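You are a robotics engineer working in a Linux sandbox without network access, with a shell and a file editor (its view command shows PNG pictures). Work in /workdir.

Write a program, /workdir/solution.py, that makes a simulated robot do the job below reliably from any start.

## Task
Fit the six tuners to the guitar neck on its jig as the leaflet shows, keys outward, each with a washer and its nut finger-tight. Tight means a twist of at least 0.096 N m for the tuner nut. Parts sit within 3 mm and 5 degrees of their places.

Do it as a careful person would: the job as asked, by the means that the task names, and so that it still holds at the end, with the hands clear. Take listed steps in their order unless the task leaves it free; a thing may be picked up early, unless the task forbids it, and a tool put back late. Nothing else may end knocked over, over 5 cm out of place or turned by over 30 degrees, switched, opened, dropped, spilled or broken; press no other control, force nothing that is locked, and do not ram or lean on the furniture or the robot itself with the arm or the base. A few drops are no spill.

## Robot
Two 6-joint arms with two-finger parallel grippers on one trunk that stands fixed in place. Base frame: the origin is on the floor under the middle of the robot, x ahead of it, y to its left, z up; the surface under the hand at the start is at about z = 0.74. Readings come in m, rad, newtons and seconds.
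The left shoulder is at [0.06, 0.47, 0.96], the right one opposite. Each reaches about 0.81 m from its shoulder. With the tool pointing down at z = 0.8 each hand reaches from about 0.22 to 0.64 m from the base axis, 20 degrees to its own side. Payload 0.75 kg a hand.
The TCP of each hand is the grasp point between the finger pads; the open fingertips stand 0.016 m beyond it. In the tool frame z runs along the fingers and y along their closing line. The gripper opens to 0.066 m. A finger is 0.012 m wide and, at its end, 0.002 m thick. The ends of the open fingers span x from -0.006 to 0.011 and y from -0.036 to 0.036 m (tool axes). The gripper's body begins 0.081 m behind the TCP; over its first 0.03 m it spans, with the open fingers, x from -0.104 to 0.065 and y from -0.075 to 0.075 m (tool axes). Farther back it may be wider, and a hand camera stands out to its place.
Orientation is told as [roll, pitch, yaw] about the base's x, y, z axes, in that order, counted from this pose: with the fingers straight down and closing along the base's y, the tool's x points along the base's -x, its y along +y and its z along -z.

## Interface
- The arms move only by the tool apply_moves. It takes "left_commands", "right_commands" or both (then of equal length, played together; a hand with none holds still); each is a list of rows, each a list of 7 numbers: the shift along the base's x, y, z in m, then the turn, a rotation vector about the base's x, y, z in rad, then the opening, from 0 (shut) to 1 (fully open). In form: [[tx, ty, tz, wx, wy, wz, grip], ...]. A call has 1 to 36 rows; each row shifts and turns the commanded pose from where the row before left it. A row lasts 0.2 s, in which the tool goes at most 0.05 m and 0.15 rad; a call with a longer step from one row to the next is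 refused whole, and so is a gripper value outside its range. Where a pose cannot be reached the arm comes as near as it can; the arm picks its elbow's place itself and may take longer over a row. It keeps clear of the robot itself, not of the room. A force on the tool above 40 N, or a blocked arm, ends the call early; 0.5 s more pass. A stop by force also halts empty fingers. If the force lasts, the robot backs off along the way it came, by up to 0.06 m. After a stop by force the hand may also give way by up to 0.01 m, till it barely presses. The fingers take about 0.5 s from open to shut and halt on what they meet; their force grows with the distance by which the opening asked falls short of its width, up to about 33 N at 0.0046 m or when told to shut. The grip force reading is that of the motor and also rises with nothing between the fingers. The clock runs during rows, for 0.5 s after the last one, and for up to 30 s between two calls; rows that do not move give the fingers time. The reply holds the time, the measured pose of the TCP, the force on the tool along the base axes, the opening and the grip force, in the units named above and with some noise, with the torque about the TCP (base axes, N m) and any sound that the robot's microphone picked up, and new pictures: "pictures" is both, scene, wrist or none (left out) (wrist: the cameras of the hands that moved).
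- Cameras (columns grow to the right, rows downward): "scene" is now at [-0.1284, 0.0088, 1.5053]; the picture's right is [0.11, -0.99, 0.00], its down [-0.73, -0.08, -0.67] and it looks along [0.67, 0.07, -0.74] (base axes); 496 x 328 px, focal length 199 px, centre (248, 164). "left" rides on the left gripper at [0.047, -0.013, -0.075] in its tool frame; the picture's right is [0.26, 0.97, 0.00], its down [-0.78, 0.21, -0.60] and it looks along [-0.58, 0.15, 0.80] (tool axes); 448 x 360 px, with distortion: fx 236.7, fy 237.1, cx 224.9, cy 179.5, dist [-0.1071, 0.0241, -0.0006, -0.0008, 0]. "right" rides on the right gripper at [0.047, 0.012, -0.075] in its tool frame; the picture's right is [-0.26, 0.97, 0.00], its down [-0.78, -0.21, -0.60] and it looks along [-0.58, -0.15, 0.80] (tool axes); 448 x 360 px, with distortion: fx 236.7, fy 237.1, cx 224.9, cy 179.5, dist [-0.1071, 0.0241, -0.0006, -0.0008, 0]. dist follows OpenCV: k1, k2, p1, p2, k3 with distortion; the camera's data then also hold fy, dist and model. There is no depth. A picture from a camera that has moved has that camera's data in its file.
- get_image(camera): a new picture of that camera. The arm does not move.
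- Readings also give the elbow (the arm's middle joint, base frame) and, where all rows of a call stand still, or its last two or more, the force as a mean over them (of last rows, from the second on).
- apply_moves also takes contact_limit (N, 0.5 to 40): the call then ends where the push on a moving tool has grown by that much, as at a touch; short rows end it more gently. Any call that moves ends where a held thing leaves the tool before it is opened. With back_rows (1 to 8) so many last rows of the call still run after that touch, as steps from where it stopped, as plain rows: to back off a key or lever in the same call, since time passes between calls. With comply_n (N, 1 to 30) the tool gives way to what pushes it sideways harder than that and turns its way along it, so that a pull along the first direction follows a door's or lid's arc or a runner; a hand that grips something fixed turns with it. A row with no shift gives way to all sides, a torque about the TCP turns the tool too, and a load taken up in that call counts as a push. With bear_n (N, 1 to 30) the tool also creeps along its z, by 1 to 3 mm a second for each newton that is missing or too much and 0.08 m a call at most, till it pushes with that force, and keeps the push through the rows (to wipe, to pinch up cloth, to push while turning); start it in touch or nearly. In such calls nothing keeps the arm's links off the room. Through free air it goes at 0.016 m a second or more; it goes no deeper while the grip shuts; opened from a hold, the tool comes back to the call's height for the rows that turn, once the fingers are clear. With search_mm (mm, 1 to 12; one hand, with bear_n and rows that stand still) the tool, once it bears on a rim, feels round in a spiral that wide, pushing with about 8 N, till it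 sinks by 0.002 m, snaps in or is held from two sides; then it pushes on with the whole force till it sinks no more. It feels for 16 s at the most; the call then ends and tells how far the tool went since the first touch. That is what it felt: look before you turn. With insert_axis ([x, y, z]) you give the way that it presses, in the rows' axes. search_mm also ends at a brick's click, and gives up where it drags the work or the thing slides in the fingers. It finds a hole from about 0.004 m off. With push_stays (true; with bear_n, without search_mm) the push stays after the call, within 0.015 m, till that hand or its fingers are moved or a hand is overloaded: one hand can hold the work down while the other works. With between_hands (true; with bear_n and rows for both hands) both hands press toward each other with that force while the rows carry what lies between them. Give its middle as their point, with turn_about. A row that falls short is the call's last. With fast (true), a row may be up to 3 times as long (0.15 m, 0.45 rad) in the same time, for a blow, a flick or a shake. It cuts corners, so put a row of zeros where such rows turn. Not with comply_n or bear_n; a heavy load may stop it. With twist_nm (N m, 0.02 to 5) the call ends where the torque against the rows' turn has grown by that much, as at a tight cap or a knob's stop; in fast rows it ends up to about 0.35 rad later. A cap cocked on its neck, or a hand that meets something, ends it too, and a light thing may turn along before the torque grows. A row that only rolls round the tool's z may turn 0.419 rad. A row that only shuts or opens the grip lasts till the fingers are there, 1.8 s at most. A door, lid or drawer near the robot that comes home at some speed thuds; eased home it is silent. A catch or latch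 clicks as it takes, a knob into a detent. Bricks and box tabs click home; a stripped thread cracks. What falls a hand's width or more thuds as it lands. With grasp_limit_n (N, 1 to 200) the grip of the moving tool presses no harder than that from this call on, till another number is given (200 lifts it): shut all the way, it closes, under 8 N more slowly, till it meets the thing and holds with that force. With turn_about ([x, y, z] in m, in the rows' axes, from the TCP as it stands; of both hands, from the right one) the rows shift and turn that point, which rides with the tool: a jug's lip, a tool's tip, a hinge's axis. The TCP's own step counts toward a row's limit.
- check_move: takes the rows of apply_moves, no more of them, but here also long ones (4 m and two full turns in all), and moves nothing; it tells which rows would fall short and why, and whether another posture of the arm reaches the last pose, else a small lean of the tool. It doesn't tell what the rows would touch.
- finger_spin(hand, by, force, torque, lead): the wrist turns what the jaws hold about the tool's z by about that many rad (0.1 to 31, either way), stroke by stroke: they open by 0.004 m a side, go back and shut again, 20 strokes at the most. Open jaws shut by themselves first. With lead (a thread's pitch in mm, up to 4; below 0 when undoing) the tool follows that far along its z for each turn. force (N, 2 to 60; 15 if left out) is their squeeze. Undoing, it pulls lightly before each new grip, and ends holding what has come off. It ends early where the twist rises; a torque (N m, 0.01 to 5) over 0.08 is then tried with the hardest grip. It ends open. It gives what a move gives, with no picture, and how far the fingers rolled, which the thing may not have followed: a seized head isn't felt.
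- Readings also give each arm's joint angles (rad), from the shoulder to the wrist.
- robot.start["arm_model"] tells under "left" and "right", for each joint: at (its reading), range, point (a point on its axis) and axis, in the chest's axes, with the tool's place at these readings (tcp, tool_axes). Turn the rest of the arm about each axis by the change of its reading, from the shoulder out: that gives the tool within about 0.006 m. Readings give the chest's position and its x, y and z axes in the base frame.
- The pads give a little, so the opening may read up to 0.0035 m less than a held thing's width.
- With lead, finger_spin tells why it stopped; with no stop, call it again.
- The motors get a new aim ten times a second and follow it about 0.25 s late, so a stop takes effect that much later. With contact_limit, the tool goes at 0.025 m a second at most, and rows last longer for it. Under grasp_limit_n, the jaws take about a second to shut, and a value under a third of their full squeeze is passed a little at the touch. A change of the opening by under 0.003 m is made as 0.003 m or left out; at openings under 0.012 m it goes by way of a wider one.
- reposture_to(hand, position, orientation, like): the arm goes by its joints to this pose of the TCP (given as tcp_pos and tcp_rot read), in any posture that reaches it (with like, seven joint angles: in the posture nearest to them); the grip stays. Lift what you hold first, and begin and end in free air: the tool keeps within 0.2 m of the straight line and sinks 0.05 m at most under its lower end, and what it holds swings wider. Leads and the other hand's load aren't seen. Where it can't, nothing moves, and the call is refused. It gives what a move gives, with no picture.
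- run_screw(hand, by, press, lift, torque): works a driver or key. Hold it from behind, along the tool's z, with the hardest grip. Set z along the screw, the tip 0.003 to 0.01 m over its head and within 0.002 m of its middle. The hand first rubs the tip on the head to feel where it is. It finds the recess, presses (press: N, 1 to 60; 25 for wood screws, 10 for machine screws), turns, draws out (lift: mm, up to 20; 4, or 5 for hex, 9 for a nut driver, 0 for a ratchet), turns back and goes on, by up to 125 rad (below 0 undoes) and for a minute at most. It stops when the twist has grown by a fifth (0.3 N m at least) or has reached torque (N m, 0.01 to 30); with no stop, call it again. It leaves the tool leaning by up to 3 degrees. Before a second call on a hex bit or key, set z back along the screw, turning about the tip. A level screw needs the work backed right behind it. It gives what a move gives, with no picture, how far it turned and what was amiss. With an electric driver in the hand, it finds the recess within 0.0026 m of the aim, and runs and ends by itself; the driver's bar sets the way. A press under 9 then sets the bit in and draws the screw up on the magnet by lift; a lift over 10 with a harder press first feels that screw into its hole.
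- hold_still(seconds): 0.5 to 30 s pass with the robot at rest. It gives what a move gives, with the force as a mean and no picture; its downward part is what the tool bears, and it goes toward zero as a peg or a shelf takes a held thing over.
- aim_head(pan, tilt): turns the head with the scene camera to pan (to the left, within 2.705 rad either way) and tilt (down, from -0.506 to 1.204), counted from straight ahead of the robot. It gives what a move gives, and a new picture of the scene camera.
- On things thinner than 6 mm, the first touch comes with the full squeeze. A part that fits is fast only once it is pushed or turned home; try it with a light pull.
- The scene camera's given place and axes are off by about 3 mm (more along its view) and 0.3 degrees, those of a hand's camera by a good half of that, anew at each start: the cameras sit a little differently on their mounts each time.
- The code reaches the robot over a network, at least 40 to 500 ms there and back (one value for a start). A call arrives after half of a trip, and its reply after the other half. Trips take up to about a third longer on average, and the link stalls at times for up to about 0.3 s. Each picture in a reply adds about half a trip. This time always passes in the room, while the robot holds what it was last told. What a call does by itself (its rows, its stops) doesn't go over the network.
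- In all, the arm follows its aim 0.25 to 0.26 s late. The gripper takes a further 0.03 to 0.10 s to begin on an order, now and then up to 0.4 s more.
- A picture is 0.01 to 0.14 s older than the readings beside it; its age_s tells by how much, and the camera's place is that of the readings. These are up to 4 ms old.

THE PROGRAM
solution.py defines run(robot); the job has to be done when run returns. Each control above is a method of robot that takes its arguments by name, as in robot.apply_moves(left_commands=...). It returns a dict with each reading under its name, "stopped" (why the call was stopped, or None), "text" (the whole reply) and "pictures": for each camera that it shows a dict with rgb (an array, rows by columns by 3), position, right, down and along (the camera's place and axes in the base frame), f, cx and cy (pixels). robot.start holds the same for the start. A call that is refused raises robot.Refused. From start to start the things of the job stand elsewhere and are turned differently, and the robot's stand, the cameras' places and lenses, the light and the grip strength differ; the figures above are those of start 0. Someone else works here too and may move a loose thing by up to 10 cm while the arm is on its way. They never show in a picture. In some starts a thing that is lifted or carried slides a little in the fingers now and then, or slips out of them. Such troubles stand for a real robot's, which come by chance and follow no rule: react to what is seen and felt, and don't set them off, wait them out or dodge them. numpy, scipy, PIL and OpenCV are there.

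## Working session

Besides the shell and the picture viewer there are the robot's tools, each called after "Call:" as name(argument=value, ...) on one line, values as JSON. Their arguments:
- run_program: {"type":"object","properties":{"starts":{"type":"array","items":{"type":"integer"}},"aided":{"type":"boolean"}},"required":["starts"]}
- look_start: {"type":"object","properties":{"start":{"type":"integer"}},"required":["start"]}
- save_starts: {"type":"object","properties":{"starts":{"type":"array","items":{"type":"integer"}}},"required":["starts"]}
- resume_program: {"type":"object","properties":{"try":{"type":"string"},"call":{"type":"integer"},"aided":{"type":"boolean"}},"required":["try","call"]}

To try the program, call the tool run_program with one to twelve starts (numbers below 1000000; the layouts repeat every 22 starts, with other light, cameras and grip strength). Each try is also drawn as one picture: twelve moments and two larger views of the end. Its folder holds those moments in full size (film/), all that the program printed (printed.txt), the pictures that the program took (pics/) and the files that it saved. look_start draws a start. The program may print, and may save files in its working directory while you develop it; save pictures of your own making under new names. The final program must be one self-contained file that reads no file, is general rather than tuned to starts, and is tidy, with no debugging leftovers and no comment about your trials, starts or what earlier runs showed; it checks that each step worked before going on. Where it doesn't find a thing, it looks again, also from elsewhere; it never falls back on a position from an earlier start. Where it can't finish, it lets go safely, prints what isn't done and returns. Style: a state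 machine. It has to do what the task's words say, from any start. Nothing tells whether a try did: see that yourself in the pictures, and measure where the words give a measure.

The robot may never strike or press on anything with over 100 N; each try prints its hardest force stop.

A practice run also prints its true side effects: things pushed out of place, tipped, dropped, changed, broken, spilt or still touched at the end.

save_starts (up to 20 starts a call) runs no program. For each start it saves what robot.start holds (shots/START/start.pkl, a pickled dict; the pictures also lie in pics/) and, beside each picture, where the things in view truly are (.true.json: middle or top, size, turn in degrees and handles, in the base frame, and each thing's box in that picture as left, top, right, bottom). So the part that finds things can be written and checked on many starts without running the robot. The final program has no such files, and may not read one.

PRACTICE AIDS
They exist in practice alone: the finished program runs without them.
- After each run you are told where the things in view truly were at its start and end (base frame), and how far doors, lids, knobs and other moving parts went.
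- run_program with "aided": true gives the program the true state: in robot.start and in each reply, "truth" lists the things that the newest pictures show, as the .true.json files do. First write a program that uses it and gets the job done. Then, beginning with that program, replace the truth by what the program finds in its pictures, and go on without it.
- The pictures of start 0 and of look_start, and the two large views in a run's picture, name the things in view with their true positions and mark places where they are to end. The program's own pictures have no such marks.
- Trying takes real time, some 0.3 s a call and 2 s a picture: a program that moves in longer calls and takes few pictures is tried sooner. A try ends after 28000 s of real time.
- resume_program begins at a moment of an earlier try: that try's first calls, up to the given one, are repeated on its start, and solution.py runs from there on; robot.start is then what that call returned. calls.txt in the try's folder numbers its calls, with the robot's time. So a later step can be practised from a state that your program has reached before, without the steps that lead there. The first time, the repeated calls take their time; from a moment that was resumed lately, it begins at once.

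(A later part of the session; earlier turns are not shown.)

```bash
cd /workdir/dev && cat src/00_base* src/05_gripper* src/10_hand*
```

```text
"""Fit six tuners, washers and nuts to a guitar neck on its jig."""

from collections import Counter

import cv2
import numpy as np
from scipy.ndimage import map_coordinates
from scipy.optimize import least_squares, linear_sum_assignment
from scipy.spatial import ConvexHull
from scipy.spatial.transform import Rotation

MM = 0.001
DEG = np.pi / 180
UP = np.array([0.0, 0.0, 1.0])
TABLE = 0.74


class Trouble(Exception):
    """A step could not be carried out."""


class Lost(Trouble):
    """The part is no longer between the fingers."""


# ---------------------------------------------------------------- geometry

def norm(v, axis=None):
    return np.linalg.norm(v, axis=axis)


def unit(v):
    return v / np.maximum(np.linalg.norm(v, axis=-1, keepdims=True), 1e-12)


def wrap(angle, period=2 * np.pi):
    return (angle + period / 2) % period - period / 2


def rot_z(a):
    c, s = np.cos(a), np.sin(a)
    return np.array([[c, -s, 0], [s, c, 0], [0, 0, 1.0]])


def rot_y(a):
    c, s = np.cos(a), np.sin(a)
    return np.array([[c, 0, s], [0, 1.0, 0], [-s, 0, c]])


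def rot(vector):
    return cv2.Rodrigues(np.asarray(vector, float))[0]


def rotvec(matrix):
    return Rotation.from_matrix(matrix).as_rotvec()


def frame(R=np.eye(3), p=(0, 0, 0)):
    T = np.eye(4)
    T[:3, :3], T[:3, 3] = R, p
    return T


def flat(p, yaw=0.0):
    return frame(rot_z(yaw), p)


def inverse(T):
    return frame(T[:3, :3].T, -T[:3, :3].T @ T[:3, 3])


def place(T, points):
    return np.asarray(points, float) @ T[:3, :3].T + T[:3, 3]


def moved(T, shift):
    T = T.copy()
    T[..., :3, 3] += shift
    return T


def raised(T, height):
    return moved(T, UP * height)


def turned(T, R, about):
    return frame(R @ T[:3, :3], about + R @ (T[:3, 3] - about))


def yaw_of(T):
    return np.arctan2(T[1, 0], T[0, 0])


def heading(T):
    """A tool pose's yaw, whatever its lean."""
    return np.arctan2(-T[0, 1], T[1, 1])


def tilt_of(T):
    return np.arccos(np.clip(T[2, 2], -1, 1))


def angle_between(A, B):
    return norm(rotvec(A[:3, :3] @ B[:3, :3].T))


def between(start, goal, step=0.02):
    """Poses along the straight line from start to goal, the start left out."""
    shift, turn = goal[:3, 3] - start[:3, 3], rotvec(goal[:3, :3] @ start[:3, :3].T)
    count = int(max(norm(shift) / step, norm(turn) / 0.1) + 0.99)
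    return [frame(rot(turn * k) @ start[:3, :3], start[:3, 3] + shift * k) for k in np.arange(1, count + 1) / max(count, 1)]


def attitude(yaw, lean):
    """Tool axes; a positive lean turns the hand camera towards looking straight down."""
    return rot_z(yaw) @ rot_y(np.pi + lean)


def tool_at(point, R, held=(0, 0, 0)):
    """The tool pose with axes R that puts the tool-frame point `held` at `point`."""
    return frame(R, np.asarray(point) - R @ np.asarray(held, float))


def rectangle(x0, x1, y0, y1):
    return np.array([[x0, y0], [x1, y0], [x1, y1], [x0, y1]])


def circle(centre, radius, count):
    """Points, tangents and outward normals round a level circle."""
    angles = np.arange(count) * 2 * np.pi / count
    normals = np.c_[np.cos(angles), np.sin(angles), np.zeros(count)]
    return np.asarray(centre) + normals * radius, np.cross(UP, normals), normals


def polygon(corners, z, spacing, trim=0.12):
    """Points, tangents and outward normals along an anticlockwise polygon at the level z."""
    corners = np.c_[np.asarray(corners, float), np.full(len(corners), z)]
    points, tangents = [], []
    for a, b in zip(corners, np.roll(corners, -1, 0)):
        ks = np.linspace(trim, 1 - trim, max(int(norm(b - a) / spacing), 2))[:, None]
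        points.append(a + (b - a) * ks)
        tangents.append(np.tile(unit(b - a), (len(ks), 1)))
    tangents = np.vstack(tangents)
    return np.vstack(points), tangents, np.cross(tangents, UP)


def joined(parts):
    return [np.vstack(column) for column in zip(*parts)]


def prism(corners, z0, z1):
    return np.array([[x, y, z] for x, y in np.asarray(corners)[:, :2] for z in (z0, z1)])


def cylinder(radius, z0, z1):
    return prism(circle((0, 0, 0), radius, 12)[0], z0, z1)


def lattice(xs, ys, zs):
    return np.stack(np.meshgrid(xs, ys, zs, indexing="ij"), -1).reshape(-1, 3)


def steps(low, high, step):
    return np.linspace(low, high, int(np.ceil((high - low) / step)) + 1)


# ---------------------------------------------------------------- the gripper's shape (tool frame)

TIP_X, TIP_Z = (-0.0025, 0.0094), 0.0152
PAD = np.array([0.0034, 0, 0.0092])
FULL_OPENING, FULL_GRIP = 0.066, 200
HAND_BODY = [prism(rectangle(-0.035, 0.035, -0.080, 0.080), -0.2, -0.060),
             prism(rectangle(0.030, 0.067, -0.040, 0.040), -0.105, -0.075),
             prism(rectangle(-0.110, -0.030, -0.040, 0.040), -0.145, -0.092)]


def tips_at(point, yaw, lean):
    """The tool pose with the pads either side of the upright through the point, and the fingers' lowest corner level with it."""
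    return tool_at(point + UP * 0.006 * (np.cos(lean) + abs(np.sin(lean))), attitude(yaw, lean), PAD)


def tips_on(point, yaw, lean):
    """The tool pose with the lowest half millimetre of the fingertips either side of the point."""
    inset = min(0.0006 / max(abs(np.tan(lean)), 1e-3), 0.006) * (-1 if lean < 0 else 1)
    return tool_at(point + rot_z(yaw)[:, 0] * inset, attitude(yaw, lean), [TIP_X[int(lean < 0)], 0, TIP_Z])


def finger_hull(side, opening):
    half = opening / 2
    corners = []
    for back, low, high, thick in ((0, 0, 0, 0.003), (0.02, -0.0072, 0.0035, 0.0115), (0.045, -0.0165, 0.011, 0.024),
                                   (0.066, -0.0245, 0.019, 0.045)):
        corners += [[x, side * (half + y), TIP_Z - back]
                    for x in (TIP_X[0] + low, TIP_X[1] + high) for y in (0.109 * back, thick)]
    return np.array(corners)


class Shape:
    """The gripper at one opening, as convex solids."""

    def __init__(self, opening):
        solids = [finger_hull(-1, opening), finger_hull(1, opening), *HAND_BODY]
        self.corners = np.vstack(solids)
        self.faces = [np.unique(ConvexHull(solid).equations.round(6), axis=0) for solid in solids]

    def lowest(self, T):
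        return place(T, self.corners)[:, 2].min()

    def clearance(self, T, points):
        """The least gap to the table and to the given points; negative where they overlap."""
        local = place(inverse(T), points)
        local = local[(np.abs(local - [-0.02, 0, -0.09]) < [0.105, 0.095, 0.125]).all(1)]
        gaps = [(local @ faces[:, :3].T + faces[:, 3]).max(1).min(initial=0.015) for faces in self.faces]
        return min(self.lowest(T) - TABLE, *gaps)


OPEN_HAND = Shape(FULL_OPENING)


# ---------------------------------------------------------------- arms

UPPER_ARM, FOREARM, WRIST_TO_TCP = 0.30594, 0.300, 0.1997
CREEP = 0.07
STIFFNESS = np.array([43, 265, 227, 10.4, 37.1, 10.4])
STAND_FRONT, STAND_TOP = 0.167, 0.824
LEAFLET_SIZE, LEAFLET_SLOPE = (0.21, 0.265), 0.45
CLEAR_LEVEL = TABLE + 0.075


class Hand:
    """One arm: its kinematics, its calibration and moves that allow for joint friction.

    `joints` are the angles as the motors read them; poses are true ones, with the calibration
    applied. `slack` is how far each joint's aim is ahead of the joint.
    """

    def __init__(self, robot, name):
        self.robot, self.name = robot, name
        start = robot.start
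        self.shoulder = np.add(start["arm_model"][name]["point"][1], start["chest position"])
        self.offsets, self.shift, self.tip = np.zeros(6), np.zeros(3), np.zeros(3)
        self.slack = np.zeros(6)
        self.grip = 1.0
        self.leaflet = None
        self.note(start)
        self.given_mount = inverse(self.forward(self.joints)) @ camera_pose(start["pictures"][name])
        self.mount = self.given_mount

    def forward(self, q):
        upper = rot_z(q[0]) @ rot_y(q[1])
        fore = upper @ rot_y(q[2])
        R = fore @ rot_z(q[3]) @ rot_y(q[4]) @ rot_z(q[5])
        return frame(R, self.shoulder + UPPER_ARM * upper[:, 2] + FOREARM * fore[:, 2] + WRIST_TO_TCP * R[:, 2])

    def backward(self, T):
        """The joint angles for a pose, or for each of a stack of poses."""
        x, y, z = np.moveaxis(T[..., :3, 3] - WRIST_TO_TCP * T[..., :3, 2] - self.shoulder, -1, 0)
        elbow = np.arccos(np.clip((x * x + y * y + z * z - UPPER_ARM ** 2 - FOREARM ** 2) / (2 * UPPER_ARM * FOREARM), -1, 1))
        waist = np.arctan2(y, x)
        lift = np.arctan2(np.hypot(x, y), z) - np.arctan2(FOREARM * np.sin(elbow), UPPER_ARM + FOREARM * np.cos(elbow))
        fore = Rotation.from_euler("ZY", np.stack([waist, lift + elbow], -1).reshape(-1, 2)).inv().as_matrix()
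        M = fore.reshape(T[..., :3, :3].shape) @ T[..., :3, :3]
        return np.stack([waist, lift, elbow, np.arctan2(M[..., 1, 2], M[..., 0, 2]), np.arccos(np.clip(M[..., 2, 2], -1, 1)),
                         np.arctan2(M[..., 2, 1], -M[..., 2, 0])], -1)

    def jacobian(self, q):
        upper = rot_z(q[0]) @ rot_y(q[1])
        fore = upper @ rot_y(q[2])
        T = self.forward(q)
        elbow = self.shoulder + UPPER_ARM * upper[:, 2]
        wrist = elbow + FOREARM * fore[:, 2]
        axes = np.array([UP, upper[:, 1], upper[:, 1], fore[:, 2], (fore @ rot_z(q[3]))[:, 1], T[:3, 2]])
        arms = T[:3, 3] - np.array([self.shoulder, self.shoulder, elbow, wrist, wrist, wrist])
        return np.vstack([np.cross(axes, arms).T, axes.T])

    def pose_at(self, q):
        return moved(self.forward(q + self.offsets), self.shift) @ flat(self.tip)

    def joints_for(self, T):
        return self.backward(moved(T @ flat(-self.tip), -self.shift)) - self.offsets

    @property
    def pose(self):
        return self.pose_at(self.joints)

    def margin(self, T):
        """How far (roughly in rad) a pose, or each of a stack, lies inside the arm's range."""
        waist, lift, elbow, twist, bend, roll = np.moveaxis(self.joints_for(T), -1, 0)
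        span = UPPER_ARM * np.sin(lift) + FOREARM * np.sin(lift + elbow)
        return np.min([elbow - 0.42, (1.4 - lift) * 2, (span - 0.2) * 8, 2.95 - np.abs(roll), 1.9 - np.abs(twist),
                       bend - 0.24, 2.05 - bend, 1.0 - waist * np.sign(self.shoulder[1])], axis=0)

    def friction(self, q):
        return np.array([6.3, 6.0 + 9.5 * np.sin(max(q[1], 0)), 8.3, 2.2, 2.2, 5.2]) * 0.001

    def aim_for(self, q, slack):
        """The commanded pose that holds the joints at q against gravity."""
        span = UPPER_ARM * np.sin(q[1]) + FOREARM * np.sin(q[1] + q[2])
        return self.forward(q + slack + [0, -0.045 * span, 0, 0, 0, 0])

    def note(self, reply):
        R = Rotation.from_euler("xyz", reply[self.name + "_tcp_rot"]).as_matrix() @ rot_y(np.pi)
        self.joints = self.backward(frame(R, reply[self.name + "_tcp_pos"]))
        self.opening = reply[self.name + "_opening"]
        self.reply = reply
        return reply

    def send(self, rows, **options):
        rows = np.array(rows, float)
        rows[:, :6] = np.diff(np.round(np.cumsum(rows[:, :6], 0), 4), axis=0, prepend=0)
        for first in range(0, len(rows), 36):
            chunk = rows[first:first + 36].tolist()
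            reply = self.note(self.robot.apply_moves(**{self.name + "_commands": chunk}, **options))
            if reply["stopped"]:
                self.slack = np.zeros(6)
                if "left the tool" in reply["stopped"]:
                    raise Lost("a part slipped out of the fingers")
                if "torque grew" not in reply["stopped"]:
                    raise Trouble("the hand met something")
                break
        return reply

    def rows_through(self, poses, pace=1.0, since=None):
        """Rows that take the tool through the poses, with each joint's friction taken up ahead.

        While something holds the tool back, the rows must go on from the pose last asked for, `since`.
        """
        q, rows = self.joints if since is None else self.joints_for(since), []
        aim = self.aim_for(q, self.slack)
        for T in poses:
            target = self.joints_for(T)
            limit = self.friction(target) * 0.9
            self.slack = np.clip(self.slack + 6 * (target - q), -limit, limit)
            new = self.aim_for(target, self.slack)
            shift, turn = new[:3, 3] - aim[:3, 3], rotvec(new[:3, :3] @ aim[:3, :3].T)
            parts = int(max(norm(shift) / (0.045 * pace), norm(turn) / (0.145 * pace))) + 1
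            rows += [[*shift / parts, *turn / parts, self.grip]] * parts
            q, aim = target, new
        return rows

    def follow(self, poses, pace=1.0, since=None, **options):
        return self.send(self.rows_through(poses, pace, since), **options)

    def go(self, goal, step=0.02, **options):
        """Go to the goal in a straight line."""
        return self.follow(between(self.pose, goal, step) or [goal], **options)

    def allows(self, T):
        """Whether the robot would let the tool go from here to the pose."""
        aim, new = self.aim_for(self.joints, self.slack), self.aim_for(self.joints_for(T), 0)
        row = [*(new - aim)[:3, 3], *rotvec(new[:3, :3] @ aim[:3, :3].T), self.grip]
        return "short" not in self.robot.check_move(**{self.name + "_commands": [np.round(row, 4).tolist()]})["text"]

    def swing(self, start, goal):
        """Poses from start to goal: the wrist goes straight and the hand's joints turn evenly."""
        a, b = self.joints_for(start), self.joints_for(goal)
        wrists = [T[:3, 3] - WRIST_TO_TCP * T[:3, 2] for T in (start, goal)]
        count = int(max(norm(goal[:3, 3] - start[:3, 3]) / 0.035, (norm((b - a)[3:]) + abs(b[0] - a[0])) / 0.125)) + 1
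        poses = []
        for k in np.arange(1, count + 1) / count:
            T = self.pose_at(a + (b - a) * k)
            T[:3, 3] = wrists[0] + (wrists[1] - wrists[0]) * k + WRIST_TO_TCP * T[:3, 2]
            T[2, 3] = start[2, 3] + (goal[2, 3] - start[2, 3]) * k
            poses.append(T)
        return poses

    def keep_off(self, T, height):
        """The pose lifted over the height and over the robot's stand, and drawn back from the leaflet."""
        T = raised(T, max(height - OPEN_HAND.lowest(T), 0))
        if self.leaflet is not None:
            x, y, z = place(inverse(self.leaflet) @ T, OPEN_HAND.corners).T
            depth = (x - LEAFLET_SLOPE * z + 0.02)[(np.abs(y) < LEAFLET_SIZE[0] + 0.03) & (z < LEAFLET_SIZE[1] + 0.03)]
            T = moved(T, -self.leaflet[:3, 0] * depth.max(initial=0))
        x, _, z = place(T, OPEN_HAND.corners).T
        return raised(T, (STAND_TOP + 0.02 - z[x < STAND_FRONT + 0.02]).max(initial=0))

    def travel(self, goal, height=CLEAR_LEVEL, **options):
        """Rise until the gripper is over the height, cross over and come down on the goal."""
        here = self.pose
        top, over = self.keep_off(here, height), self.keep_off(goal, height)
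        poses = between(here, top) + [self.keep_off(T, height) for T in self.swing(top, over)] + between(over, goal, 0.012)
        return self.follow(poses, **options)

    def point_jacobian(self, held):
        J = self.jacobian(self.joints)
        return J[:3] + np.cross(J[3:].T, self.pose[:3, :3] @ held).T

    def give(self, held):
        """The matrix that turns a force on the tool-frame point into how far the soft joints let it yield."""
        J = self.point_jacobian(held)
        return J / STIFFNESS @ J.T

    def nudge(self, shift, held=(0, 0, 0), **options):
        """One small straight step, sized so that the tool-frame point `held` moves by `shift` in spite of friction."""
        q, to_point = self.joints, self.point_jacobian(held)
        to_joints, limit = np.linalg.inv(self.jacobian(q))[:, :3], self.friction(q) * 0.92

        def motion(step):
            lead = self.slack + to_joints @ step
            return lead - np.clip(lead, -limit, limit) * (1 - CREEP)

        step = np.array(shift, float)
        for _ in range(80):
            step += 0.6 * (shift - to_point @ motion(step))
        step = np.round(step * min(1, 0.03 / max(norm(step), 1e-9)), 4)
        lead, expected = self.slack + to_joints @ step, motion(step)
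        reply = self.send([[*step, 0, 0, 0, self.grip]], **options)
        if not reply["stopped"]:
            self.slack = np.clip(lead - 0.65 * expected - 0.35 * (self.joints - q), -limit, limit)
        return reply

    def lead(self, shift, held, way):
        """Aim so far beyond the tool-frame point, on top of what friction takes when it goes its way."""
        q, to_joints = self.joints, np.linalg.inv(self.jacobian(self.joints))[:, :3]
        friction = self.friction(q) * 0.92 * np.clip(to_joints @ way * 10, -1, 1)
        step = np.round(shift + self.point_jacobian(held) @ (friction - self.slack), 4)
        parts = int(norm(step) / 0.012) + 1
        self.send([[*step / parts, 0, 0, 0, self.grip]] * parts)
        self.slack = self.slack + to_joints @ step - (self.joints - q)

    def press(self, force, held, way):
        """Going its way, the tool-frame point is to push on what it meets with about this force."""
        self.lead(self.give(held) @ force, held, way)

    def touch_down(self, goal, held, beyond):
        """Sink over the goal until the tool-frame point will go no lower, or is so far beyond it; gives the height left."""
        stalls = 0
        for _ in range(25):
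            error = self.error(goal, held)
            if stalls == 2 or error[2] > beyond:
                break
            self.lead(np.r_[0.6 * error[:2], -0.003 - 0.002 * stalls], held, -UP)
            stalls = stalls + 1 if self.error(goal, held)[2] - error[2] < MM else 0
        trace("    down", _, -self.error(goal, held) * 1e3, stalls)
        return -self.error(goal, held)[2]

    def ease(self):
        """Stop pushing."""
        self.lead(np.zeros(3), PAD, np.zeros(3))

    def error(self, goal, held):
        return place(goal, held) - place(self.pose, held)

    def settle(self, goal, held=(0, 0, 0), across=0.4 * MM, height=0.8 * MM, angle=0.7 * DEG, tries=14):
        """Bring the tool-frame point `held` to where the goal pose has it."""
        for _ in range(3):
            if angle_between(goal, self.pose) > angle:
                self.go(goal)
        for _ in range(tries):
            e = self.error(goal, held)
            if norm(e[:2]) < across and abs(e[2]) < height:
                return True
            if abs(e[2]) < height / 2:
                e[2] = 0
            self.nudge(e * 0.9, held)
        return False

    def kneel(self, goal, gap):
        """Rest the fingertips lightly on the surface that lies about so far under the goal."""
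        for _ in range(3):
            self.settle(goal, PAD, across=0.7 * MM, height=1.5 * MM, angle=np.pi)
            self.touch_down(raised(goal, -gap), PAD, 0.005)
            self.press(-UP * 0.4, PAD, -UP)
            if (np.abs(self.error(goal, PAD) @ rot_z(heading(goal)))[:2] < [1.5 * MM, 2.5 * MM]).all():
                break

    def straddle(self, goal, width):
        """Settle with the jaws narrowed round a part. Moving them shakes the joints, so the place is checked after that."""
        for k in range(8):
            self.settle(goal, PAD, across=0.5 * MM, height=0.7 * MM, angle=1.5 * DEG if k == 0 else np.pi, tries=8)
            self.set_opening(width + (0.0045, 0.008)[k % 2])
            if (np.abs(self.error(goal, PAD) @ rot_z(heading(goal))) < [1.8 * MM, 0.6 * MM, 1.5 * MM]).all():
                break

    def set_opening(self, width, **options):
        self.grip = float(np.clip(width / FULL_OPENING, 0, 1))
        return self.send([[0, 0, 0, 0, 0, 0, self.grip]], **options)

    def look(self):
        """A picture from the hand camera, with the camera's calibrated pose."""
        picture = self.robot.get_image(camera=self.name)["pictures"][self.name]
        self.joints = self.backward(camera_pose(picture) @ inverse(self.given_mount))
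        return View(picture, self)
```

```bash
cd /workdir/dev && cat src/71_tuners* src/60_room*
```

```text
    # ------------------------------------------------------------ tuners into the pockets

    def efforts(self, part, grips, opening=None, least_gap=0.002):
        """For each hand and grip, how awkward it is at the part's pose; with an opening, also whether it is free."""
        poses = part @ grips
        margins = np.array([np.minimum(hand.margin(poses), hand.margin(raised(poses, 0.06))) for hand in self.hands])
        costs = np.where(margins > 0.01, 0.15 / (0.05 + np.abs(margins)), np.inf)
        if opening:
            shape, obstacles = Shape(opening), self.room.obstacles(apart_from=part)
            obstacles = obstacles[norm(obstacles - part[:3, 3], 1) < 0.26]
            for k in np.flatnonzero(np.isfinite(costs).any(0)):
                gap = shape.clearance(poses[k], obstacles)
                costs[:, k] += np.interp(gap - least_gap, [0, 0.004], [1, 0]) if gap > least_gap else np.inf
        return costs

    def free_places(self, part, gap):
        """Places on the bare table, amid the things that are known to stand on it, where this part could be set down."""
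        room = self.room
        known = np.array([T[:2, 3] for T in (room.plate, room.neck, room.neck_place, room.board, *room.loose_tuners)] + room.used_spots)
        faces = ConvexHull(known).equations
        obstacles = room.obstacles(apart_from=part)[::3, :2]
        spots = [*lattice(steps(0.24, 0.72, 0.03), steps(-0.5, 0.2, 0.03), [0])[:, :2], part[:2, 3]]
        return [p for p in spots if (faces[:, :2] @ p + faces[:, 2]).max() < 0.01 and norm(obstacles - p, 1).min() > gap]

    def farthest_seat(self, done):
        return max(set(range(6)) - set(done), key=lambda k: norm(self.room.seat(k)[:3, 3] - self.right.shoulder))

    def seating_costs(self):
        """How awkward each hand and grip is at the pocket; grips that failed there count as worse."""
        costs = self.efforts(self.room.seat(self.seat), TUNER_GRIPS, 0.024) + SEATING_COST
        for seat, hand, grip in self.failed_grips:
            if seat == self.seat:
                costs[self.hands.index(hand)] += [0.5 * (angle_between(G, grip) < 25 * DEG) for G in TUNER_GRIPS]
        return costs

    def detours(self, tuner, pick, seating):
        """Plans that set the tuner down where a grip that suits the pocket will do, or at least nearer to the arm."""
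        def by_way_of(spot, opening=None):
            there = self.efforts(spot, TUNER_GRIPS, opening)
            onward = min((there + CARRYING_COST + seating).min(), 20 + 30 * norm(spot[:3, 3] - self.right.shoulder))
            return pick + there, REGRIP_COST + onward + 2 * apart(spot, tuner), tuner, spot

        spots = [flat([*p, TABLE], yaw) for p in self.free_places(tuner, 0.05) for yaw in np.arange(0, 360, 30) * DEG + p.sum() * 50]
        rough = sorted(map(by_way_of, spots), key=lambda plan: plan[0].min() + plan[1])
        return [by_way_of(plan[3], 0.032) for plan in rough[:24:3]]

    def adopt(self, plans):
        """Take the best of the plans: (costs by hand and grip, further cost, the tuner, where to set it down if at all)."""
        costs, _, self.tuner, self.spot = min(plans, key=lambda plan: plan[0].min() + plan[1])
        if not np.isfinite(costs.min()):
            raise Trouble("no tuner can be reached")
        hand, grip = np.unravel_index(costs.argmin(), costs.shape)
        self.hand, self.grip = self.hands[hand], TUNER_GRIPS[grip]
        trace("plan", self.hand.name, self.tuner[:2, 3] * 1e3, "lean", TUNER_LEANS[grip], "az", TUNER_AZIMUTHS[grip], "cost", round(costs.min(), 2), "seat", self.seat, "spot", None if self.spot is None else self.spot[:2, 3] * 1e3)

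    def choose_tuner(self):
        """Choose a tuner and a grip that puts it into the next pocket, or else a place from which that can be done."""
        room = self.room
        if not room.loose_tuners:
            return self.search_tuners
        self.seat = self.farthest_seat(room.seated)
        seating = self.seating_costs()
        picks = [self.efforts(T, TUNER_GRIPS, 0.032) + CARRYING_COST for T in room.loose_tuners]
        plans = [(pick + seating, 0, T, None) for pick, T in zip(picks, room.loose_tuners)]
        if min(plan[0].min() for plan in plans) > seating.min() + REGRIP_COST:
            for pick, T in zip(picks, room.loose_tuners):
                plans += self.detours(T, pick, seating)
        self.adopt(plans)
        return self.pick_tuner

    def forget(self, tuner):
        self.room.used_spots.append(tuner[:2, 3])
        self.room.loose_tuners = [T for T in self.room.loose_tuners if apart(T, tuner) > 0.018]

    def pick_tuner(self):
        room, hand, planned = self.room, self.hand, self.tuner
        view = self.look_at(place(planned, [0.012, 0, 0.01]), 0.17, [hand], asides=(0, 22))
        self.forget(planned)
        self.note_tuners(view)
        tuner = min(room.loose_tuners, key=lambda T: apart(T, planned), default=None)
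        if tuner is None or apart(tuner, planned) > 0.012 or angle_between(tuner, planned) > 10 * DEG:
            trace("tuner not at its place")
            return self.search_tuners
        hand.grip = 0.03 / FULL_OPENING
        hand.travel(raised(tuner @ self.grip, 0.03))
        good_view = (tuner @ self.grip @ hand.mount)[2, 2] < -0.4
        if good_view:
            fit = Fit(hand.look(), whole_tuner_outline, tuner, spread(3, 0.3, 0.1, 5))
            trace("near", fit.count, round(fit.share, 2), (fit.pose[:3, 3] - tuner[:3, 3]) * 1e3)
            if fit.share < 0.45:
                return self.choose_tuner
            tuner = level(fit.pose, TABLE)
        self.forget(tuner)
        if not self.grip_tuner(tuner):
            return self.search_tuners
        if good_view:
            tuner = Fit(hand.look(), whole_tuner_outline, tuner, spread(2, 0.1, 0.5, 2), (4, 2.5, 1.5, 1.5)).pose
        self.hold("tuner", tuner, 0.003)
        self.tuner = level(tuner, TABLE)
        return self.seat_tuner if self.spot is None else self.set_tuner_down

    def grip_tuner(self, tuner):
        """Come down round the bush and shut the jaws; tells whether they hold it."""
        hand = self.hand
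        hand.go(tuner @ self.grip, 0.008)
        hand.settle(tuner @ self.grip, PINCH)
        hand.set_opening(0, grasp_limit_n=FULL_GRIP)
        if 0.0045 < hand.opening < 0.0105:
            return True
        trace("bad grip", hand.opening)
        self.let_go(hand, 0.03)
        return False

    def hold(self, cargo, part, least_opening):
        self.cargo, self.held, self.least_opening = cargo, inverse(self.hand.pose) @ part, least_opening

    def let_go(self, hand, opening, rise=0.03):
        if self.cargo:
            self.cargo, self.last_held = None, self.hand.pose[:2, 3]
        hand.set_opening(opening)
        hand.go(raised(hand.pose, rise), 0.01)

    def carry(self, goal, height):
        self.hand.travel(goal, height)
        self.check_grip()

    def check_grip(self):
        if self.hand.opening < self.least_opening:
            raise Lost("a part slipped out of the fingers")

    def set_tuner_down(self):
        hand = self.hand
        goal = self.spot @ inverse(self.held)
        self.carry(raised(goal, 0.016), CLEAR_LEVEL + 0.02)
        hand.settle(raised(goal, 0.013), self.held[:3, 3], across=3 * MM, height=3 * MM, angle=2 * DEG)
        hand.touch_down(goal, self.held[:3, 3], 0.003)
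        hand.ease()
        self.check_grip()
        self.room.loose_tuners.append(level(hand.pose @ self.held, TABLE))
        self.let_go(hand, 0.026)
        return self.choose_tuner

    def lower(self, goal, depth, most, step=1.5 * MM):
        """Take the held part down in small steps until it is at the depth over its goal; gives the height reached."""
        for _ in range(most):
            error = self.hand.error(goal, self.held[:3, 3])
            if -error[2] < depth:
                break
            self.hand.nudge(np.r_[0.7 * error[:2], -step], self.held[:3, 3])
        return -self.hand.error(goal, self.held[:3, 3])[2]

    def seat_tuner(self):
        """Tip the tuner towards the pocket's corner that is nearest to the shoulder, and line it up by a picture of both."""
        room, hand = self.room, self.hand
        rim = raised(room.seat(self.seat), POCKET_DEPTH)
        self.inward = unit((hand.shoulder - rim[:3, 3]) * [1, 1, 0])
        tipped = rim @ frame(rot(np.cross(UP, np.sign(self.inward @ rim[:3, :3])) * TIP_IN))
        hover = UP * 0.010 - self.inward * 0.013
        self.carry(moved(tipped @ inverse(self.held), hover), CLEAR_LEVEL + 0.02)
        for turn in range(5):
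            view = hand.look()
            if turn == 0:
                guesses = [hand.pose @ self.held @ flat((0, 0, 0), yaw * DEG) for yaw in (0, -8, 8)]
                fit = best_fit(view, whole_tuner_outline, guesses, spread(0.5, 0.2, 0.4, 2.5))
                trace("in hand", fit.count, round(fit.share, 2), (inverse(guesses[0]) @ fit.pose)[:3, 3] * 1e3, rotvec((inverse(guesses[0]) @ fit.pose)[:3, :3]) / DEG)
                if fit.share < 0.42:
                    return self.withdraw_tuner
                if fit.share > 0.55 and fit.count > 35:
                    self.held = inverse(hand.pose) @ fit.pose
            self.goal = self.see_plate(view) @ inverse(room.plate) @ tipped @ inverse(self.held)
            twist = rotvec(self.goal[:3, :3] @ hand.pose[:3, :3].T)
            if abs(twist[2]) < 0.7 * DEG and norm(twist[:2]) < 1.3 * DEG:
                break
            hand.go(moved(self.goal, hover))
            self.check_grip()
        return self.slide_tuner

    def see_plate(self, view):
        return Fit(view, plate_outline, self.room.plate, spread(1, 1, 0.1, 0.1), (4, 3, 2, 1.5)).pose

    def slide_tuner(self):
        """Dip the low corner into the pocket and draw it gently along the rim until both walls hold it."""
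        hand, foot, inward = self.hand, self.held[:3, 3], self.inward
        side, way = np.cross(UP, inward), inward - UP
        hand.settle(moved(self.goal, UP * 0.009 - inward * 0.013), foot, across=1.5 * MM, height=1.5 * MM, angle=np.pi)
        for _ in range(2):
            hand.nudge(way * 2 * MM + 0.7 * side * (side @ hand.error(self.goal, foot)), foot)
        offsets = []
        for sway, strength in ((0, 0.6), (0, 1), *[(1, 1), (-1, 1)] * 5):
            hand.press((inward * DRAG_FORCE - UP * DRAG_WEIGHT) * strength + side * sway * SWAY_FORCE, foot, way + side * sway)
            offsets.append(-hand.error(self.goal, foot))
            if offsets[-1] @ inward > 0.006 or abs(offsets[-1] @ side) > 0.014:
                return self.withdraw_tuner
            if len(offsets) > 3 and norm((offsets[-1] - offsets[-2])[:2]) < 1.3 * MM and offsets[-1] @ inward > -0.004:
                break
        return self.right_tuner

    def right_tuner(self):
        """Press the tuner down into the corner and set it upright there."""
        hand, foot = self.hand, self.held[:3, 3]
        hand.press(self.inward * 0.6 - UP * 1.5, foot, -UP)
        push = hand.give(foot) @ (self.inward * 0.5 - UP * 2.5)
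        upright = flat(place(hand.pose, foot), yaw_of(self.room.seat(self.seat))) @ inverse(self.held)
        hand.follow([moved(T, push) for T in between(hand.pose, upright, 0.0008)])
        depth = hand.error(self.goal, foot)[2]
        hand.follow([moved(upright, -hand.error(upright, foot))], since=moved(upright, push))
        self.check_grip()
        trace("sunk %.1f" % (depth * 1e3))
        if depth < 1.5 * MM:
            return self.withdraw_tuner
        self.let_go(hand, 0.024)
        return self.check_tuner

    def withdraw_tuner(self):
        """A tuner that didn't go in has turned in the fingers, so it is set down and gripped afresh."""
        self.hand.go(raised(self.hand.pose, 0.014), 0.005)
        self.failed_grips.append((self.seat, self.hand, self.grip))
        self.spot = self.tuner
        return self.set_tuner_down

    def seat_in(self, view, index):
        return self.see_plate(view) @ inverse(self.room.plate) @ self.room.seat(index)

    def check_tuner(self):
        """Look at the tuner aslant and from above."""
        room, hand = self.room, self.hand
        room.seated.append(self.seat)
        hand.set_opening(0.045)
        views = [hand.look(), self.look_at(place(room.seat(self.seat), UP * 0.02), 0.14, [hand])]
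        trace("truth", [(t['tilt'], t['foot_top_z']) for t in truths(self.robot, 'tuner') if apart(flat(t['centre']), room.seat(self.seat) @ flat([0.0145, 0, 0])) < 0.02])
        if all([sits_flat(view, self.seat_in(view, self.seat)) for view in views]):
            return self.next_step
        self.failed_grips.append((self.seat, hand, self.grip))
        return self.take_tuner_out

    def check_tuners(self):
        """Make sure that no tuner has been disturbed before the neck goes on."""
        view = self.look_at(self.room.plate[:3, 3], 0.18)
        for self.seat in range(6):
            if not sits_flat(view, self.seat_in(view, self.seat)):
                near = self.look_at(place(self.room.seat(self.seat), UP * 0.02), 0.14)
                if not sits_flat(near, self.seat_in(near, self.seat)):
                    return self.take_tuner_out
        return self.find_neck

    def take_tuner_out(self):
        """Grip a tuner that stands askew in its pocket, to set it down on the table."""
        room = self.room
        view = self.look_at(place(room.seat(self.seat), UP * 0.02), 0.14)
        seat = self.seat_in(view, self.seat)
        shift, likeness = find_post(view, seat, 0.011)
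        room.seated.remove(self.seat)
        trace("post", shift * 1e3, likeness)
        tuner = moved(seat, shift * 0.58 + UP * 0.002)
        self.adopt(self.detours(tuner, self.efforts(tuner, TUNER_GRIPS, 0.028) + 3 * CARRYING_COST, self.seating_costs()))
        hand = self.take(self.hand)
        hand.grip = 0.026 / FULL_OPENING
        hand.travel(raised(tuner @ self.grip, 0.03))
        if not self.grip_tuner(tuner):
            return self.search_tuners
        self.hold("tuner", tuner, 0.003)
        hand.go(raised(hand.pose, 0.014), 0.005)
        return self.set_tuner_down

# ---------------------------------------------------------------- what stands where

STAND_POINTS = np.vstack([lattice([STAND_FRONT + 0.008], steps(-0.7, 0.7, 0.008), steps(0.77, STAND_TOP + 0.008, 0.012)),
                          lattice([0.08, 0.11, 0.14], steps(-0.7, 0.7, 0.02), [STAND_TOP + 0.008])])
LEAFLET_POINTS = np.array([[LEAFLET_SLOPE * z - 0.008, y, z] for y in steps(-LEAFLET_SIZE[0] - 0.008, LEAFLET_SIZE[0] + 0.008, 0.012)
                           for z in steps(0, LEAFLET_SIZE[1] + 0.008, 0.012)])


class Room:
    """The last seen poses of the things on the table."""

    def __init__(self):
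        self.plate = self.leaflet = self.neck = self.neck_place = self.board = None
        self.loose_tuners = []
        self.used_spots = []
        self.neck_on = False
        self.seated, self.washers, self.nuts, self.tight = [], [], [], []
        self.rings = [Ring(kind, peg) for kind in (WASHER, NUT) for peg in kind.pegs]

    def set_board(self, pose):
        self.board = pose
        for ring in self.rings:
            if ring.peg is not None:
                ring.pose = pose @ flat(ring.peg)

    def seat(self, index):
        """The pose of a tuner in its pocket, key outward."""
        return self.plate @ flat(SEATS[index] - UP * POCKET_DEPTH, 0 if SEATS[index, 0] > 0 else np.pi)

    def ground(self, pose):
        """The height of what is known to lie under the pose."""
        points = self.obstacles()
        return points[norm(points[:, :2] - pose[:2, 3], 1) < 0.006, 2].max(initial=TABLE)

    def obstacles(self, apart_from=None):
        """Points on everything that the gripper must not touch, leaving out the part at the given pose and what lies under it."""
        things = [(np.eye(4), STAND_POINTS), (self.plate, JIG_POINTS), (self.leaflet, LEAFLET_POINTS),
                  (self.neck, NECK_POINTS), (self.board, BOARD_POINTS)]
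        parts = [(T, TUNER_POINTS) for T in self.loose_tuners + [self.seat(k) for k in self.seated]]
        parts += [(self.seat(k), cylinder(WASHER_RADIUS, WASHER_TOP, TIGHT_NUT_TOP)) for k in self.tight]
        parts += [(ring.pose, ring.kind.body) for ring in self.rings if ring.pose is not None]
        things += [(T, points) for T, points in parts if apart_from is None or apart(T, apart_from) > 0.008]
        points = np.vstack([place(T, points) for T, points in things if T is not None])
        if self.neck_on and apart_from is not None and apart(apart_from, self.plate) < 0.06:
            points = points[points[:, 2] > self.neck[2, 3] + MM]
        elif apart_from is not None:
            points = points[norm(points[:, :2] - apart_from[:2, 3], 1) > 0.009]
        return points


def apart(A, B):
    return norm(A[:2, 3] - B[:2, 3])
```

```bash
cd /workdir/dev && cat src/40_tuner* src/50_board*
```

```text
# ---------------------------------------------------------------- the tuners
# A tuner's frame stands at the foot of its post, with the key along +x.

PINCH = np.array([0.003, 0, 0.008])
BODY, BODY_TOP = rectangle(-0.0096, 0.0096, -0.0106, 0.0106), 0.0114
BUSH_RADIUS, BUSH_TOP, POST_RADIUS, POST_TOP = 0.0049, 0.033, 0.0028, 0.0433
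KEY_MIDDLE, KEY_TOP = 0.0307, 0.011
KEY = np.array([[KEY_MIDDLE + 0.0083 * np.sign(c) * abs(c) ** 0.725, 0.01055 * np.sign(s) * abs(s) ** 0.725]
                for c, s in circle((0, 0, 0), 1, 28)[0][:, :2]])
TUNER_BASE_POINTS = np.vstack([lattice(steps(-0.01, 0.01, 0.004), steps(-0.011, 0.011, 0.004), [0.012]),
                               lattice(steps(0.022, 0.039, 0.004), steps(-0.0105, 0.0105, 0.004), [KEY_TOP])])
TUNER_POINTS = np.vstack([TUNER_BASE_POINTS, cylinder(BUSH_RADIUS, 0.018, 0.024), cylinder(BUSH_RADIUS, 0.028, BUSH_TOP),
                          cylinder(POST_RADIUS, 0.038, POST_TOP)])


def in_sight(view, T, points, solids, margin=1):
    """Which of the points lie clear of the solids' outlines in the picture."""
    cover = sum(view.silhouette(place(T, solid), margin) for solid in solids).astype(np.float32)
    return sample(cover, view.project(place(T, points))) < 0.01


def tuner_outline(view, T):
    points, tangents, normals = polygon(KEY, KEY_TOP, 1, 0.25)
    wall = facing(view, T, points, normals)
    parts = [((points, tangents, normals), ~wall, 1.0), ((points, tangents, normals), wall, 0.3),
             (polygon(BODY, BODY_TOP, 0.0015), True, 0.6)]
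    solids = [cylinder(BUSH_RADIUS, BODY_TOP, BUSH_TOP), cylinder(POST_RADIUS, BUSH_TOP, POST_TOP),
              prism(rectangle(0.01, 0.0225, -0.002, 0.002), 0.007, 0.011)]
    edges = []
    for (points, tangents, normals), chosen, weight in parts:
        keep = chosen & in_sight(view, T, points, solids)
        edges.append(Edges(view.blue, points[keep], tangents[keep], -normals[keep], 10, weight))
    return edges


def flanks(view, T, centre, radius, low, high):
    """The two lines along which the camera's rays graze an upright cylinder."""
    aside = np.cross(UP, unit((place(inverse(T), view.eye) - centre) * [1, 1, 0]))
    axis = centre + steps(low, high, 0.0007)[:, None] * UP
    return joined([(axis + side * radius, np.tile(UP, (len(axis), 1)), np.tile(side, (len(axis), 1))) for side in (aside, -aside)])


def post_edges(view, T, foot=np.zeros(3)):
    return joined([circle(foot + UP * POST_TOP, POST_RADIUS - 0.0004, 20), flanks(view, T, foot, POST_RADIUS, 0.036, POST_TOP - MM)])


def posts_outline(view, T):
    return [Edges(view.rgb, *joined([post_edges(view, T, seat - UP * POCKET_DEPTH) for seat in SEATS]), 14)]


def whole_tuner_outline(view, T):
    return tuner_outline(view, T) + [Edges(view.rgb, *post_edges(view, T), 14, 0.6)]


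def find_post(view, T, reach):
    """Where near its place the picture best shows the end of a tuner's post, an evenly coloured disc with a clear rim.

    Gives the level shift from that place, and how good the likeness is.
    """
    step, half = 0.25 * MM, (0.0035 + reach,) * 2
    plan = np.dstack([view.plan(channel, raised(T, POST_TOP), half, step) for channel in cv2.split(np.sqrt(view.rgb))])
    slopes = np.stack(np.gradient(np.nan_to_num(plan), axis=(0, 1)), -1)
    grid = np.moveaxis(np.mgrid[-14:15, -14:15], 0, -1) * step

    def mean(values, weights):
        return cv2.matchTemplate(values.astype(np.float32), (weights / weights.sum()).astype(np.float32), cv2.TM_CCORR)

    rough = mean(norm(norm(slopes, 3), 2), norm(grid, 2) < 1.7 * MM)
    rim = [mean(norm(slopes @ way, 2), np.exp(-0.5 * (norm(grid - way * 2.55 * MM, 2) / step) ** 2))
           for way in circle((0, 0, 0), 1, 16)[0][:, :2]]
    likeness = np.log(np.add(rim, 0.05)).mean(0) - np.log(rough + 0.08)
    shift = np.unravel_index(likeness.argmax(), likeness.shape) - (np.array(likeness.shape) - 1) / 2
    return T[:3, :2] @ shift * step, float(likeness.max())


def sits_flat(view, seat):
    """Whether the tuner stands upright in its pocket rather than with an edge on the rim."""
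    fit = Fit(view, whole_tuner_outline, seat, spread(0.5, 0.3, 0.5, 1), (3, 2, 1.5, 1.5))
    trace("sits", fit.count, round(fit.share, 2), (fit.pose[:3, 3] - seat[:3, 3]) * 1e3, round(find_post(view, seat, MM)[1], 2), find_post(view, seat, 0.011)[0] * 1e3, round(find_post(view, seat, 0.011)[1], 2))
    return fit.share > 0.45 and find_post(view, seat, MM)[1] > 0.25


def find_tuners(view):
    """Fits of the upright tuners that a hand picture shows well."""
    step, half = 0.0015, 0.3
    below = flat([*view.eye[:2], TABLE + KEY_TOP])
    plan = view.plan(view.blue, below, (half, half), step)
    light = np.log(np.nan_to_num(plan, nan=np.nanmedian(plan)) + 8).astype(np.float32)
    round_spot = cv2.getStructuringElement(cv2.MORPH_ELLIPSE, (9, 9))
    solid = cv2.morphologyEx(light, cv2.MORPH_OPEN, round_spot)
    raised_spots = cv2.morphologyEx(solid, cv2.MORPH_TOPHAT, cv2.getStructuringElement(cv2.MORPH_ELLIPSE, (19, 19)))
    _, _, stats, centres = cv2.connectedComponentsWithStats((raised_spots > 0.35).astype(np.uint8))
    probes = np.array([[x, y, BODY_TOP] for x in (-0.007, 0, 0.007) for y in (-0.008, 0.008)]
                      + [[x, 0, KEY_TOP] for x in (0.013, 0.016, 0.019)])
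    gaps = np.array([[x, y, KEY_TOP] for x in (0.014, 0.018) for y in (-0.009, -0.006, 0.006, 0.009)])
    fits = []
    for area, centre in zip(stats[1:, 4] * step ** 2, centres[1:]):
        key = place(below, [*(centre[::-1] * step - half), -KEY_TOP])
        if not 1.5e-4 < area < 6e-4 or norm(key[:2] - view.eye[:2]) > 1.6 * (view.eye[2] - TABLE):
            continue

        def contrast(T):
            on, off = (np.nan_to_num(sample(view.blue, view.project(place(T, p)))) for p in (probes, gaps))
            return np.sqrt(on).mean() - np.sqrt(off).mean()

        guess = max((flat(key, yaw) @ flat([-KEY_MIDDLE, 0, 0]) for yaw in np.arange(0, 360, 5) * DEG), key=contrast)
        fit = Fit(view, tuner_outline, guess, spread(4, 1.0, 0.3, 10), (3, 2.5, 1.5, 1.5))
        if fit.share > 0.66 and fit.count > 42:
            fits.append(fit)
    return fits
# ---------------------------------------------------------------- the peg board, washers and nuts
# A washer's or nut's frame stands in the middle of its top face; a nut has flats towards +x and -x.

BOARD, BOARD_TOP, PEG_TOP = rectangle(-0.0725, 0.0725, -0.055, 0.055), TABLE + 0.012, 0.008
WASHER_RADIUS, WASHER_THICKNESS, PIN_RADIUS, PIN_HEIGHT = 0.009, 0.0016, 0.004, 0.0014
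NUT_WIDTH, NUT_THICKNESS, BORE_RADIUS, THREAD_PITCH = 0.014, 0.0063, 0.005, 0.001
HEXAGON = circle((0, 0, 0), NUT_WIDTH / np.sqrt(3), 6)[0][:, :2] @ rot_z(np.pi / 2)[:2, :2].T
WASHER_PEGS = lattice([-0.051, -0.017], [-0.034, 0, 0.034], [PEG_TOP + WASHER_THICKNESS])
NUT_PEGS = lattice([0.017, 0.051], [-0.034, 0, 0.034], [PEG_TOP + NUT_THICKNESS])
BOARD_POINTS = np.vstack([lattice(steps(-0.0725, 0.0725, 0.005), steps(-0.055, 0.055, 0.005), [0]),
                          *[circle([*peg[:2], PEG_TOP + 0.002], 0.0065, 8)[0] for peg in (*WASHER_PEGS, *NUT_PEGS)]])
BOARD_PATTERN = Pattern(3 * MM, (grown(BOARD, 0.015), -1), (BOARD, 1),
                        *[(disc(peg, 0.011), 0) for peg in (*WASHER_PEGS, *NUT_PEGS)])


def board_outline(view, T):
    points, tangents, normals = polygon(BOARD, 0, 0.005, 0.06)
    wall = facing(view, T, points, normals)
    return [Edges(view.blue, points[k], tangents[k], -normals[k], 20, weight) for k, weight in ((~wall, 1.0), (wall, 0.2))]


def spot_board(scene, guess):
    return BOARD_PATTERN.search(scene, scene.blue, guess, 0.3, range(-90, 90, 6))


def locate_board(view, guess, reach=0.11):
    rough, _ = BOARD_PATTERN.search(view, view.blue, guess, reach, np.arange(-36, 37, 3))
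    return Fit(view, board_outline, rough, spread(4, 1.5, 0.3, 3), (8, 6, 4, 2.5, 1.5))


def brass_end_ahead(view, board):
    """The full board's pose, turned so that +x points to the nuts."""
    rings = np.vstack([circle(peg, 0.0061, 12)[0] for peg in NUT_PEGS])
    return max([board, board @ flat((0, 0, 0), np.pi)],
               key=lambda T: np.nansum(sample(view.green - view.blue, view.project(place(T, rings)))))


def washer_outline(view, T):
    parts = []
    for radius, outward in ((WASHER_RADIUS, 1), (HOLE_RADIUS, -1)):
        points, tangents, normals = circle((0, 0, 0), radius, int(radius * 4400))
        wall = facing(view, T, points, outward * normals)
        parts.append((points - UP * WASHER_THICKNESS * wall[:, None], tangents, outward * normals))
    return [Edges(view.rgb.max(2), *joined(parts), 12)]


def pin_outline(view, T):
    """The end of the peg that stands in a washer."""
    points, tangents, normals = circle(UP * PIN_HEIGHT, PIN_RADIUS, 28)
    far = normals @ unit(place(inverse(T), view.eye)) < 0.25
    return [Edges(view.red, points[far], tangents[far], -normals[far], 12)]


def nut_outline(view, T):
    top, bottom = polygon(HEXAGON, 0, 0.0012), polygon(HEXAGON, -NUT_THICKNESS, 0.0012)
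    wall = facing(view, T, top[0], top[2])
    return [Edges(view.rgb, *joined([top, [column[wall] for column in bottom], circle((0, 0, 0), BORE_RADIUS, 24)]), 14)]


def find_nut(view, foot, yaw):
    """A fit of the nut on this post, anywhere on its thread."""
    view.hide(cylinder(POST_RADIUS, LOOSE_NUT_TOP, POST_TOP) + foot, 1)
    guesses = [flat(foot + UP * top, yaw) for top in steps(TIGHT_NUT_TOP, LOOSE_NUT_TOP, 1.3 * MM)]
    guesses += around(guesses[-1], 1.6 * MM)
    return best_fit(view, nut_outline, [T @ flat((0, 0, 0), turn * DEG) for T in guesses for turn in (0, -20, 20)], spread(0.4, 1, 1.5, 8))


def has_washer(view, foot):
    """Whether a grey ring covers the yellow wood round this post."""
    inner, outer = (view.project(circle(foot + UP * WASHER_TOP, radius, 36)[0]) for radius in (0.0074, 0.012))
    inner, outer = (np.nanmedian(sample(view.red - view.blue, uv[view.open_at(uv)])) for uv in (inner, outer))
    trace("washer %.0f %.0f" % (inner, outer))
    return inner < 0.5 * outer


def spot_rings(view, kind, T, reach):
    """Places within reach of T, on its level, where a dark ring or a brass spot stands out all round; the clearest first."""
    step, edge = 0.5 * MM, kind.width / 2
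    image = -np.log(view.grey + 5) if kind is WASHER else np.log(view.red + 10) - 0.5 * np.log(view.blue + 10)
    plan = view.plan(image, T, (reach + 26 * step,) * 2, step)
    x, y = np.mgrid[-26:27, -26:27] * step
    radii, sectors = np.hypot(x, y), np.floor(np.arctan2(y, x) * 4 / np.pi) % 8
    ring, outside = (radii > HOLE_RADIUS) & (radii < edge), (radii > edge + 0.0007) & (radii < edge + 0.0035)

    def mean(values, zone):
        return cv2.matchTemplate(np.nan_to_num(values).astype(np.float32), (zone / zone.sum()).astype(np.float32), cv2.TM_CCORR)

    contrasts = np.sort([mean(plan, ring & (sectors == k)) - mean(plan, outside & (sectors == k)) for k in range(8)], 0)
    scores = contrasts[1:5].mean(0) * (mean(np.isnan(plan), radii < edge + 0.003) < 0.01)
    if kind is WASHER:
        through = mean(plan, radii < 0.0045) - mean(plan, outside)
        scores -= np.maximum(through, -0.5 * through)
    peaks = np.argwhere((scores == cv2.dilate(scores, np.ones((25, 25)))) & (scores > (0.03 if kind is WASHER else 0.2)))
    return [T @ flat([*(peak - (len(scores) - 1) / 2) * step, 0]) for peak in sorted(peaks, key=lambda peak: -scores[tuple(peak)])]


class Kind:
    """Washers or nuts, with the grips that take one off its peg and off a level surface, by lean and azimuth."""

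    def __init__(self, name, pegs, outline, width, thickness, reach_down, azimuths, pinch, shut, squeeze):
        self.name, self.pegs, self.outline, self.width, self.thickness = name, pegs, outline, width, thickness
        self.pinch, self.shut, self.squeeze, self.opening = pinch, shut, squeeze, width + 0.011
        self.body = cylinder(WASHER_RADIUS, -thickness, 0)
        self.peg_grips, self.flat_grips = (
            np.array([[tips(-UP * depth, azimuth * DEG, lean) for azimuth in azimuths] for lean in RING_LEANS])
            for tips, depth in ((tips_at, reach_down), (tips_on, thickness - HOVER)))

    def locate(self, view, guess, reach):
        return best_fit(view, self.outline, around(guess, reach), spread(2, 0.5, 1.5, 5))


class Ring:
    """A washer or nut that is still to be fitted; it is on a peg, or else lies flat somewhere."""

    def __init__(self, kind, peg=None, pose=None):
        self.kind, self.peg, self.pose, self.misses = kind, peg, pose, 0

    @property
    def grips(self):
        return self.kind.flat_grips if self.peg is None else self.kind.peg_grips

    def locate(self, view):
        """The pose at which to grip the ring, or None if the picture doesn't show it at its place."""
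        if self.kind is WASHER and self.peg is None:
            return next(iter(spot_rings(view, WASHER, self.pose, 0.008)), None)
        fit = self.kind.locate(view, self.pose, 4.6 * MM)
        trace("near", fit.count, round(fit.share, 2), (fit.pose[:3, 3] - self.pose[:3, 3]) * 1e3, rotvec(fit.pose[:3, :3] @ self.pose[:3, :3].T) / DEG)
        if self.kind is NUT:
            return level(fit.pose, self.pose[2, 3]) if fit.share > 0.5 else None
        pin = best_fit(view, pin_outline, around(level(fit.pose, self.pose[2, 3]), 1.6 * MM), spread(1, 0.1, 0.1, 0.1))
        return flat(pin.pose[:3, 3], yaw_of(self.pose)) if fit.share > 0.33 and pin.share > 0.4 else None


RING_LEANS, HOVER = np.array([0, 12, 22, 30, -12, -22, -30, -36, -41, -45, -48, -51]) * DEG, 0.004
HEAD_FACE = NECK_SEAT + POCKET_DEPTH
WASHER_TOP = HEAD_FACE + WASHER_THICKNESS
LOOSE_NUT_TOP, TIGHT_NUT_TOP = 0.0402, WASHER_TOP + NUT_THICKNESS
WASHER = Kind("washer", WASHER_PEGS, washer_outline, 2 * WASHER_RADIUS, WASHER_THICKNESS, 0.007, range(0, 360, 15), 0.0153, 0.0145, 3)
NUT = Kind("nut", NUT_PEGS, nut_outline, NUT_WIDTH, NUT_THICKNESS, 0.009, range(30, 360, 60), 0.0126, 0, 10)
```

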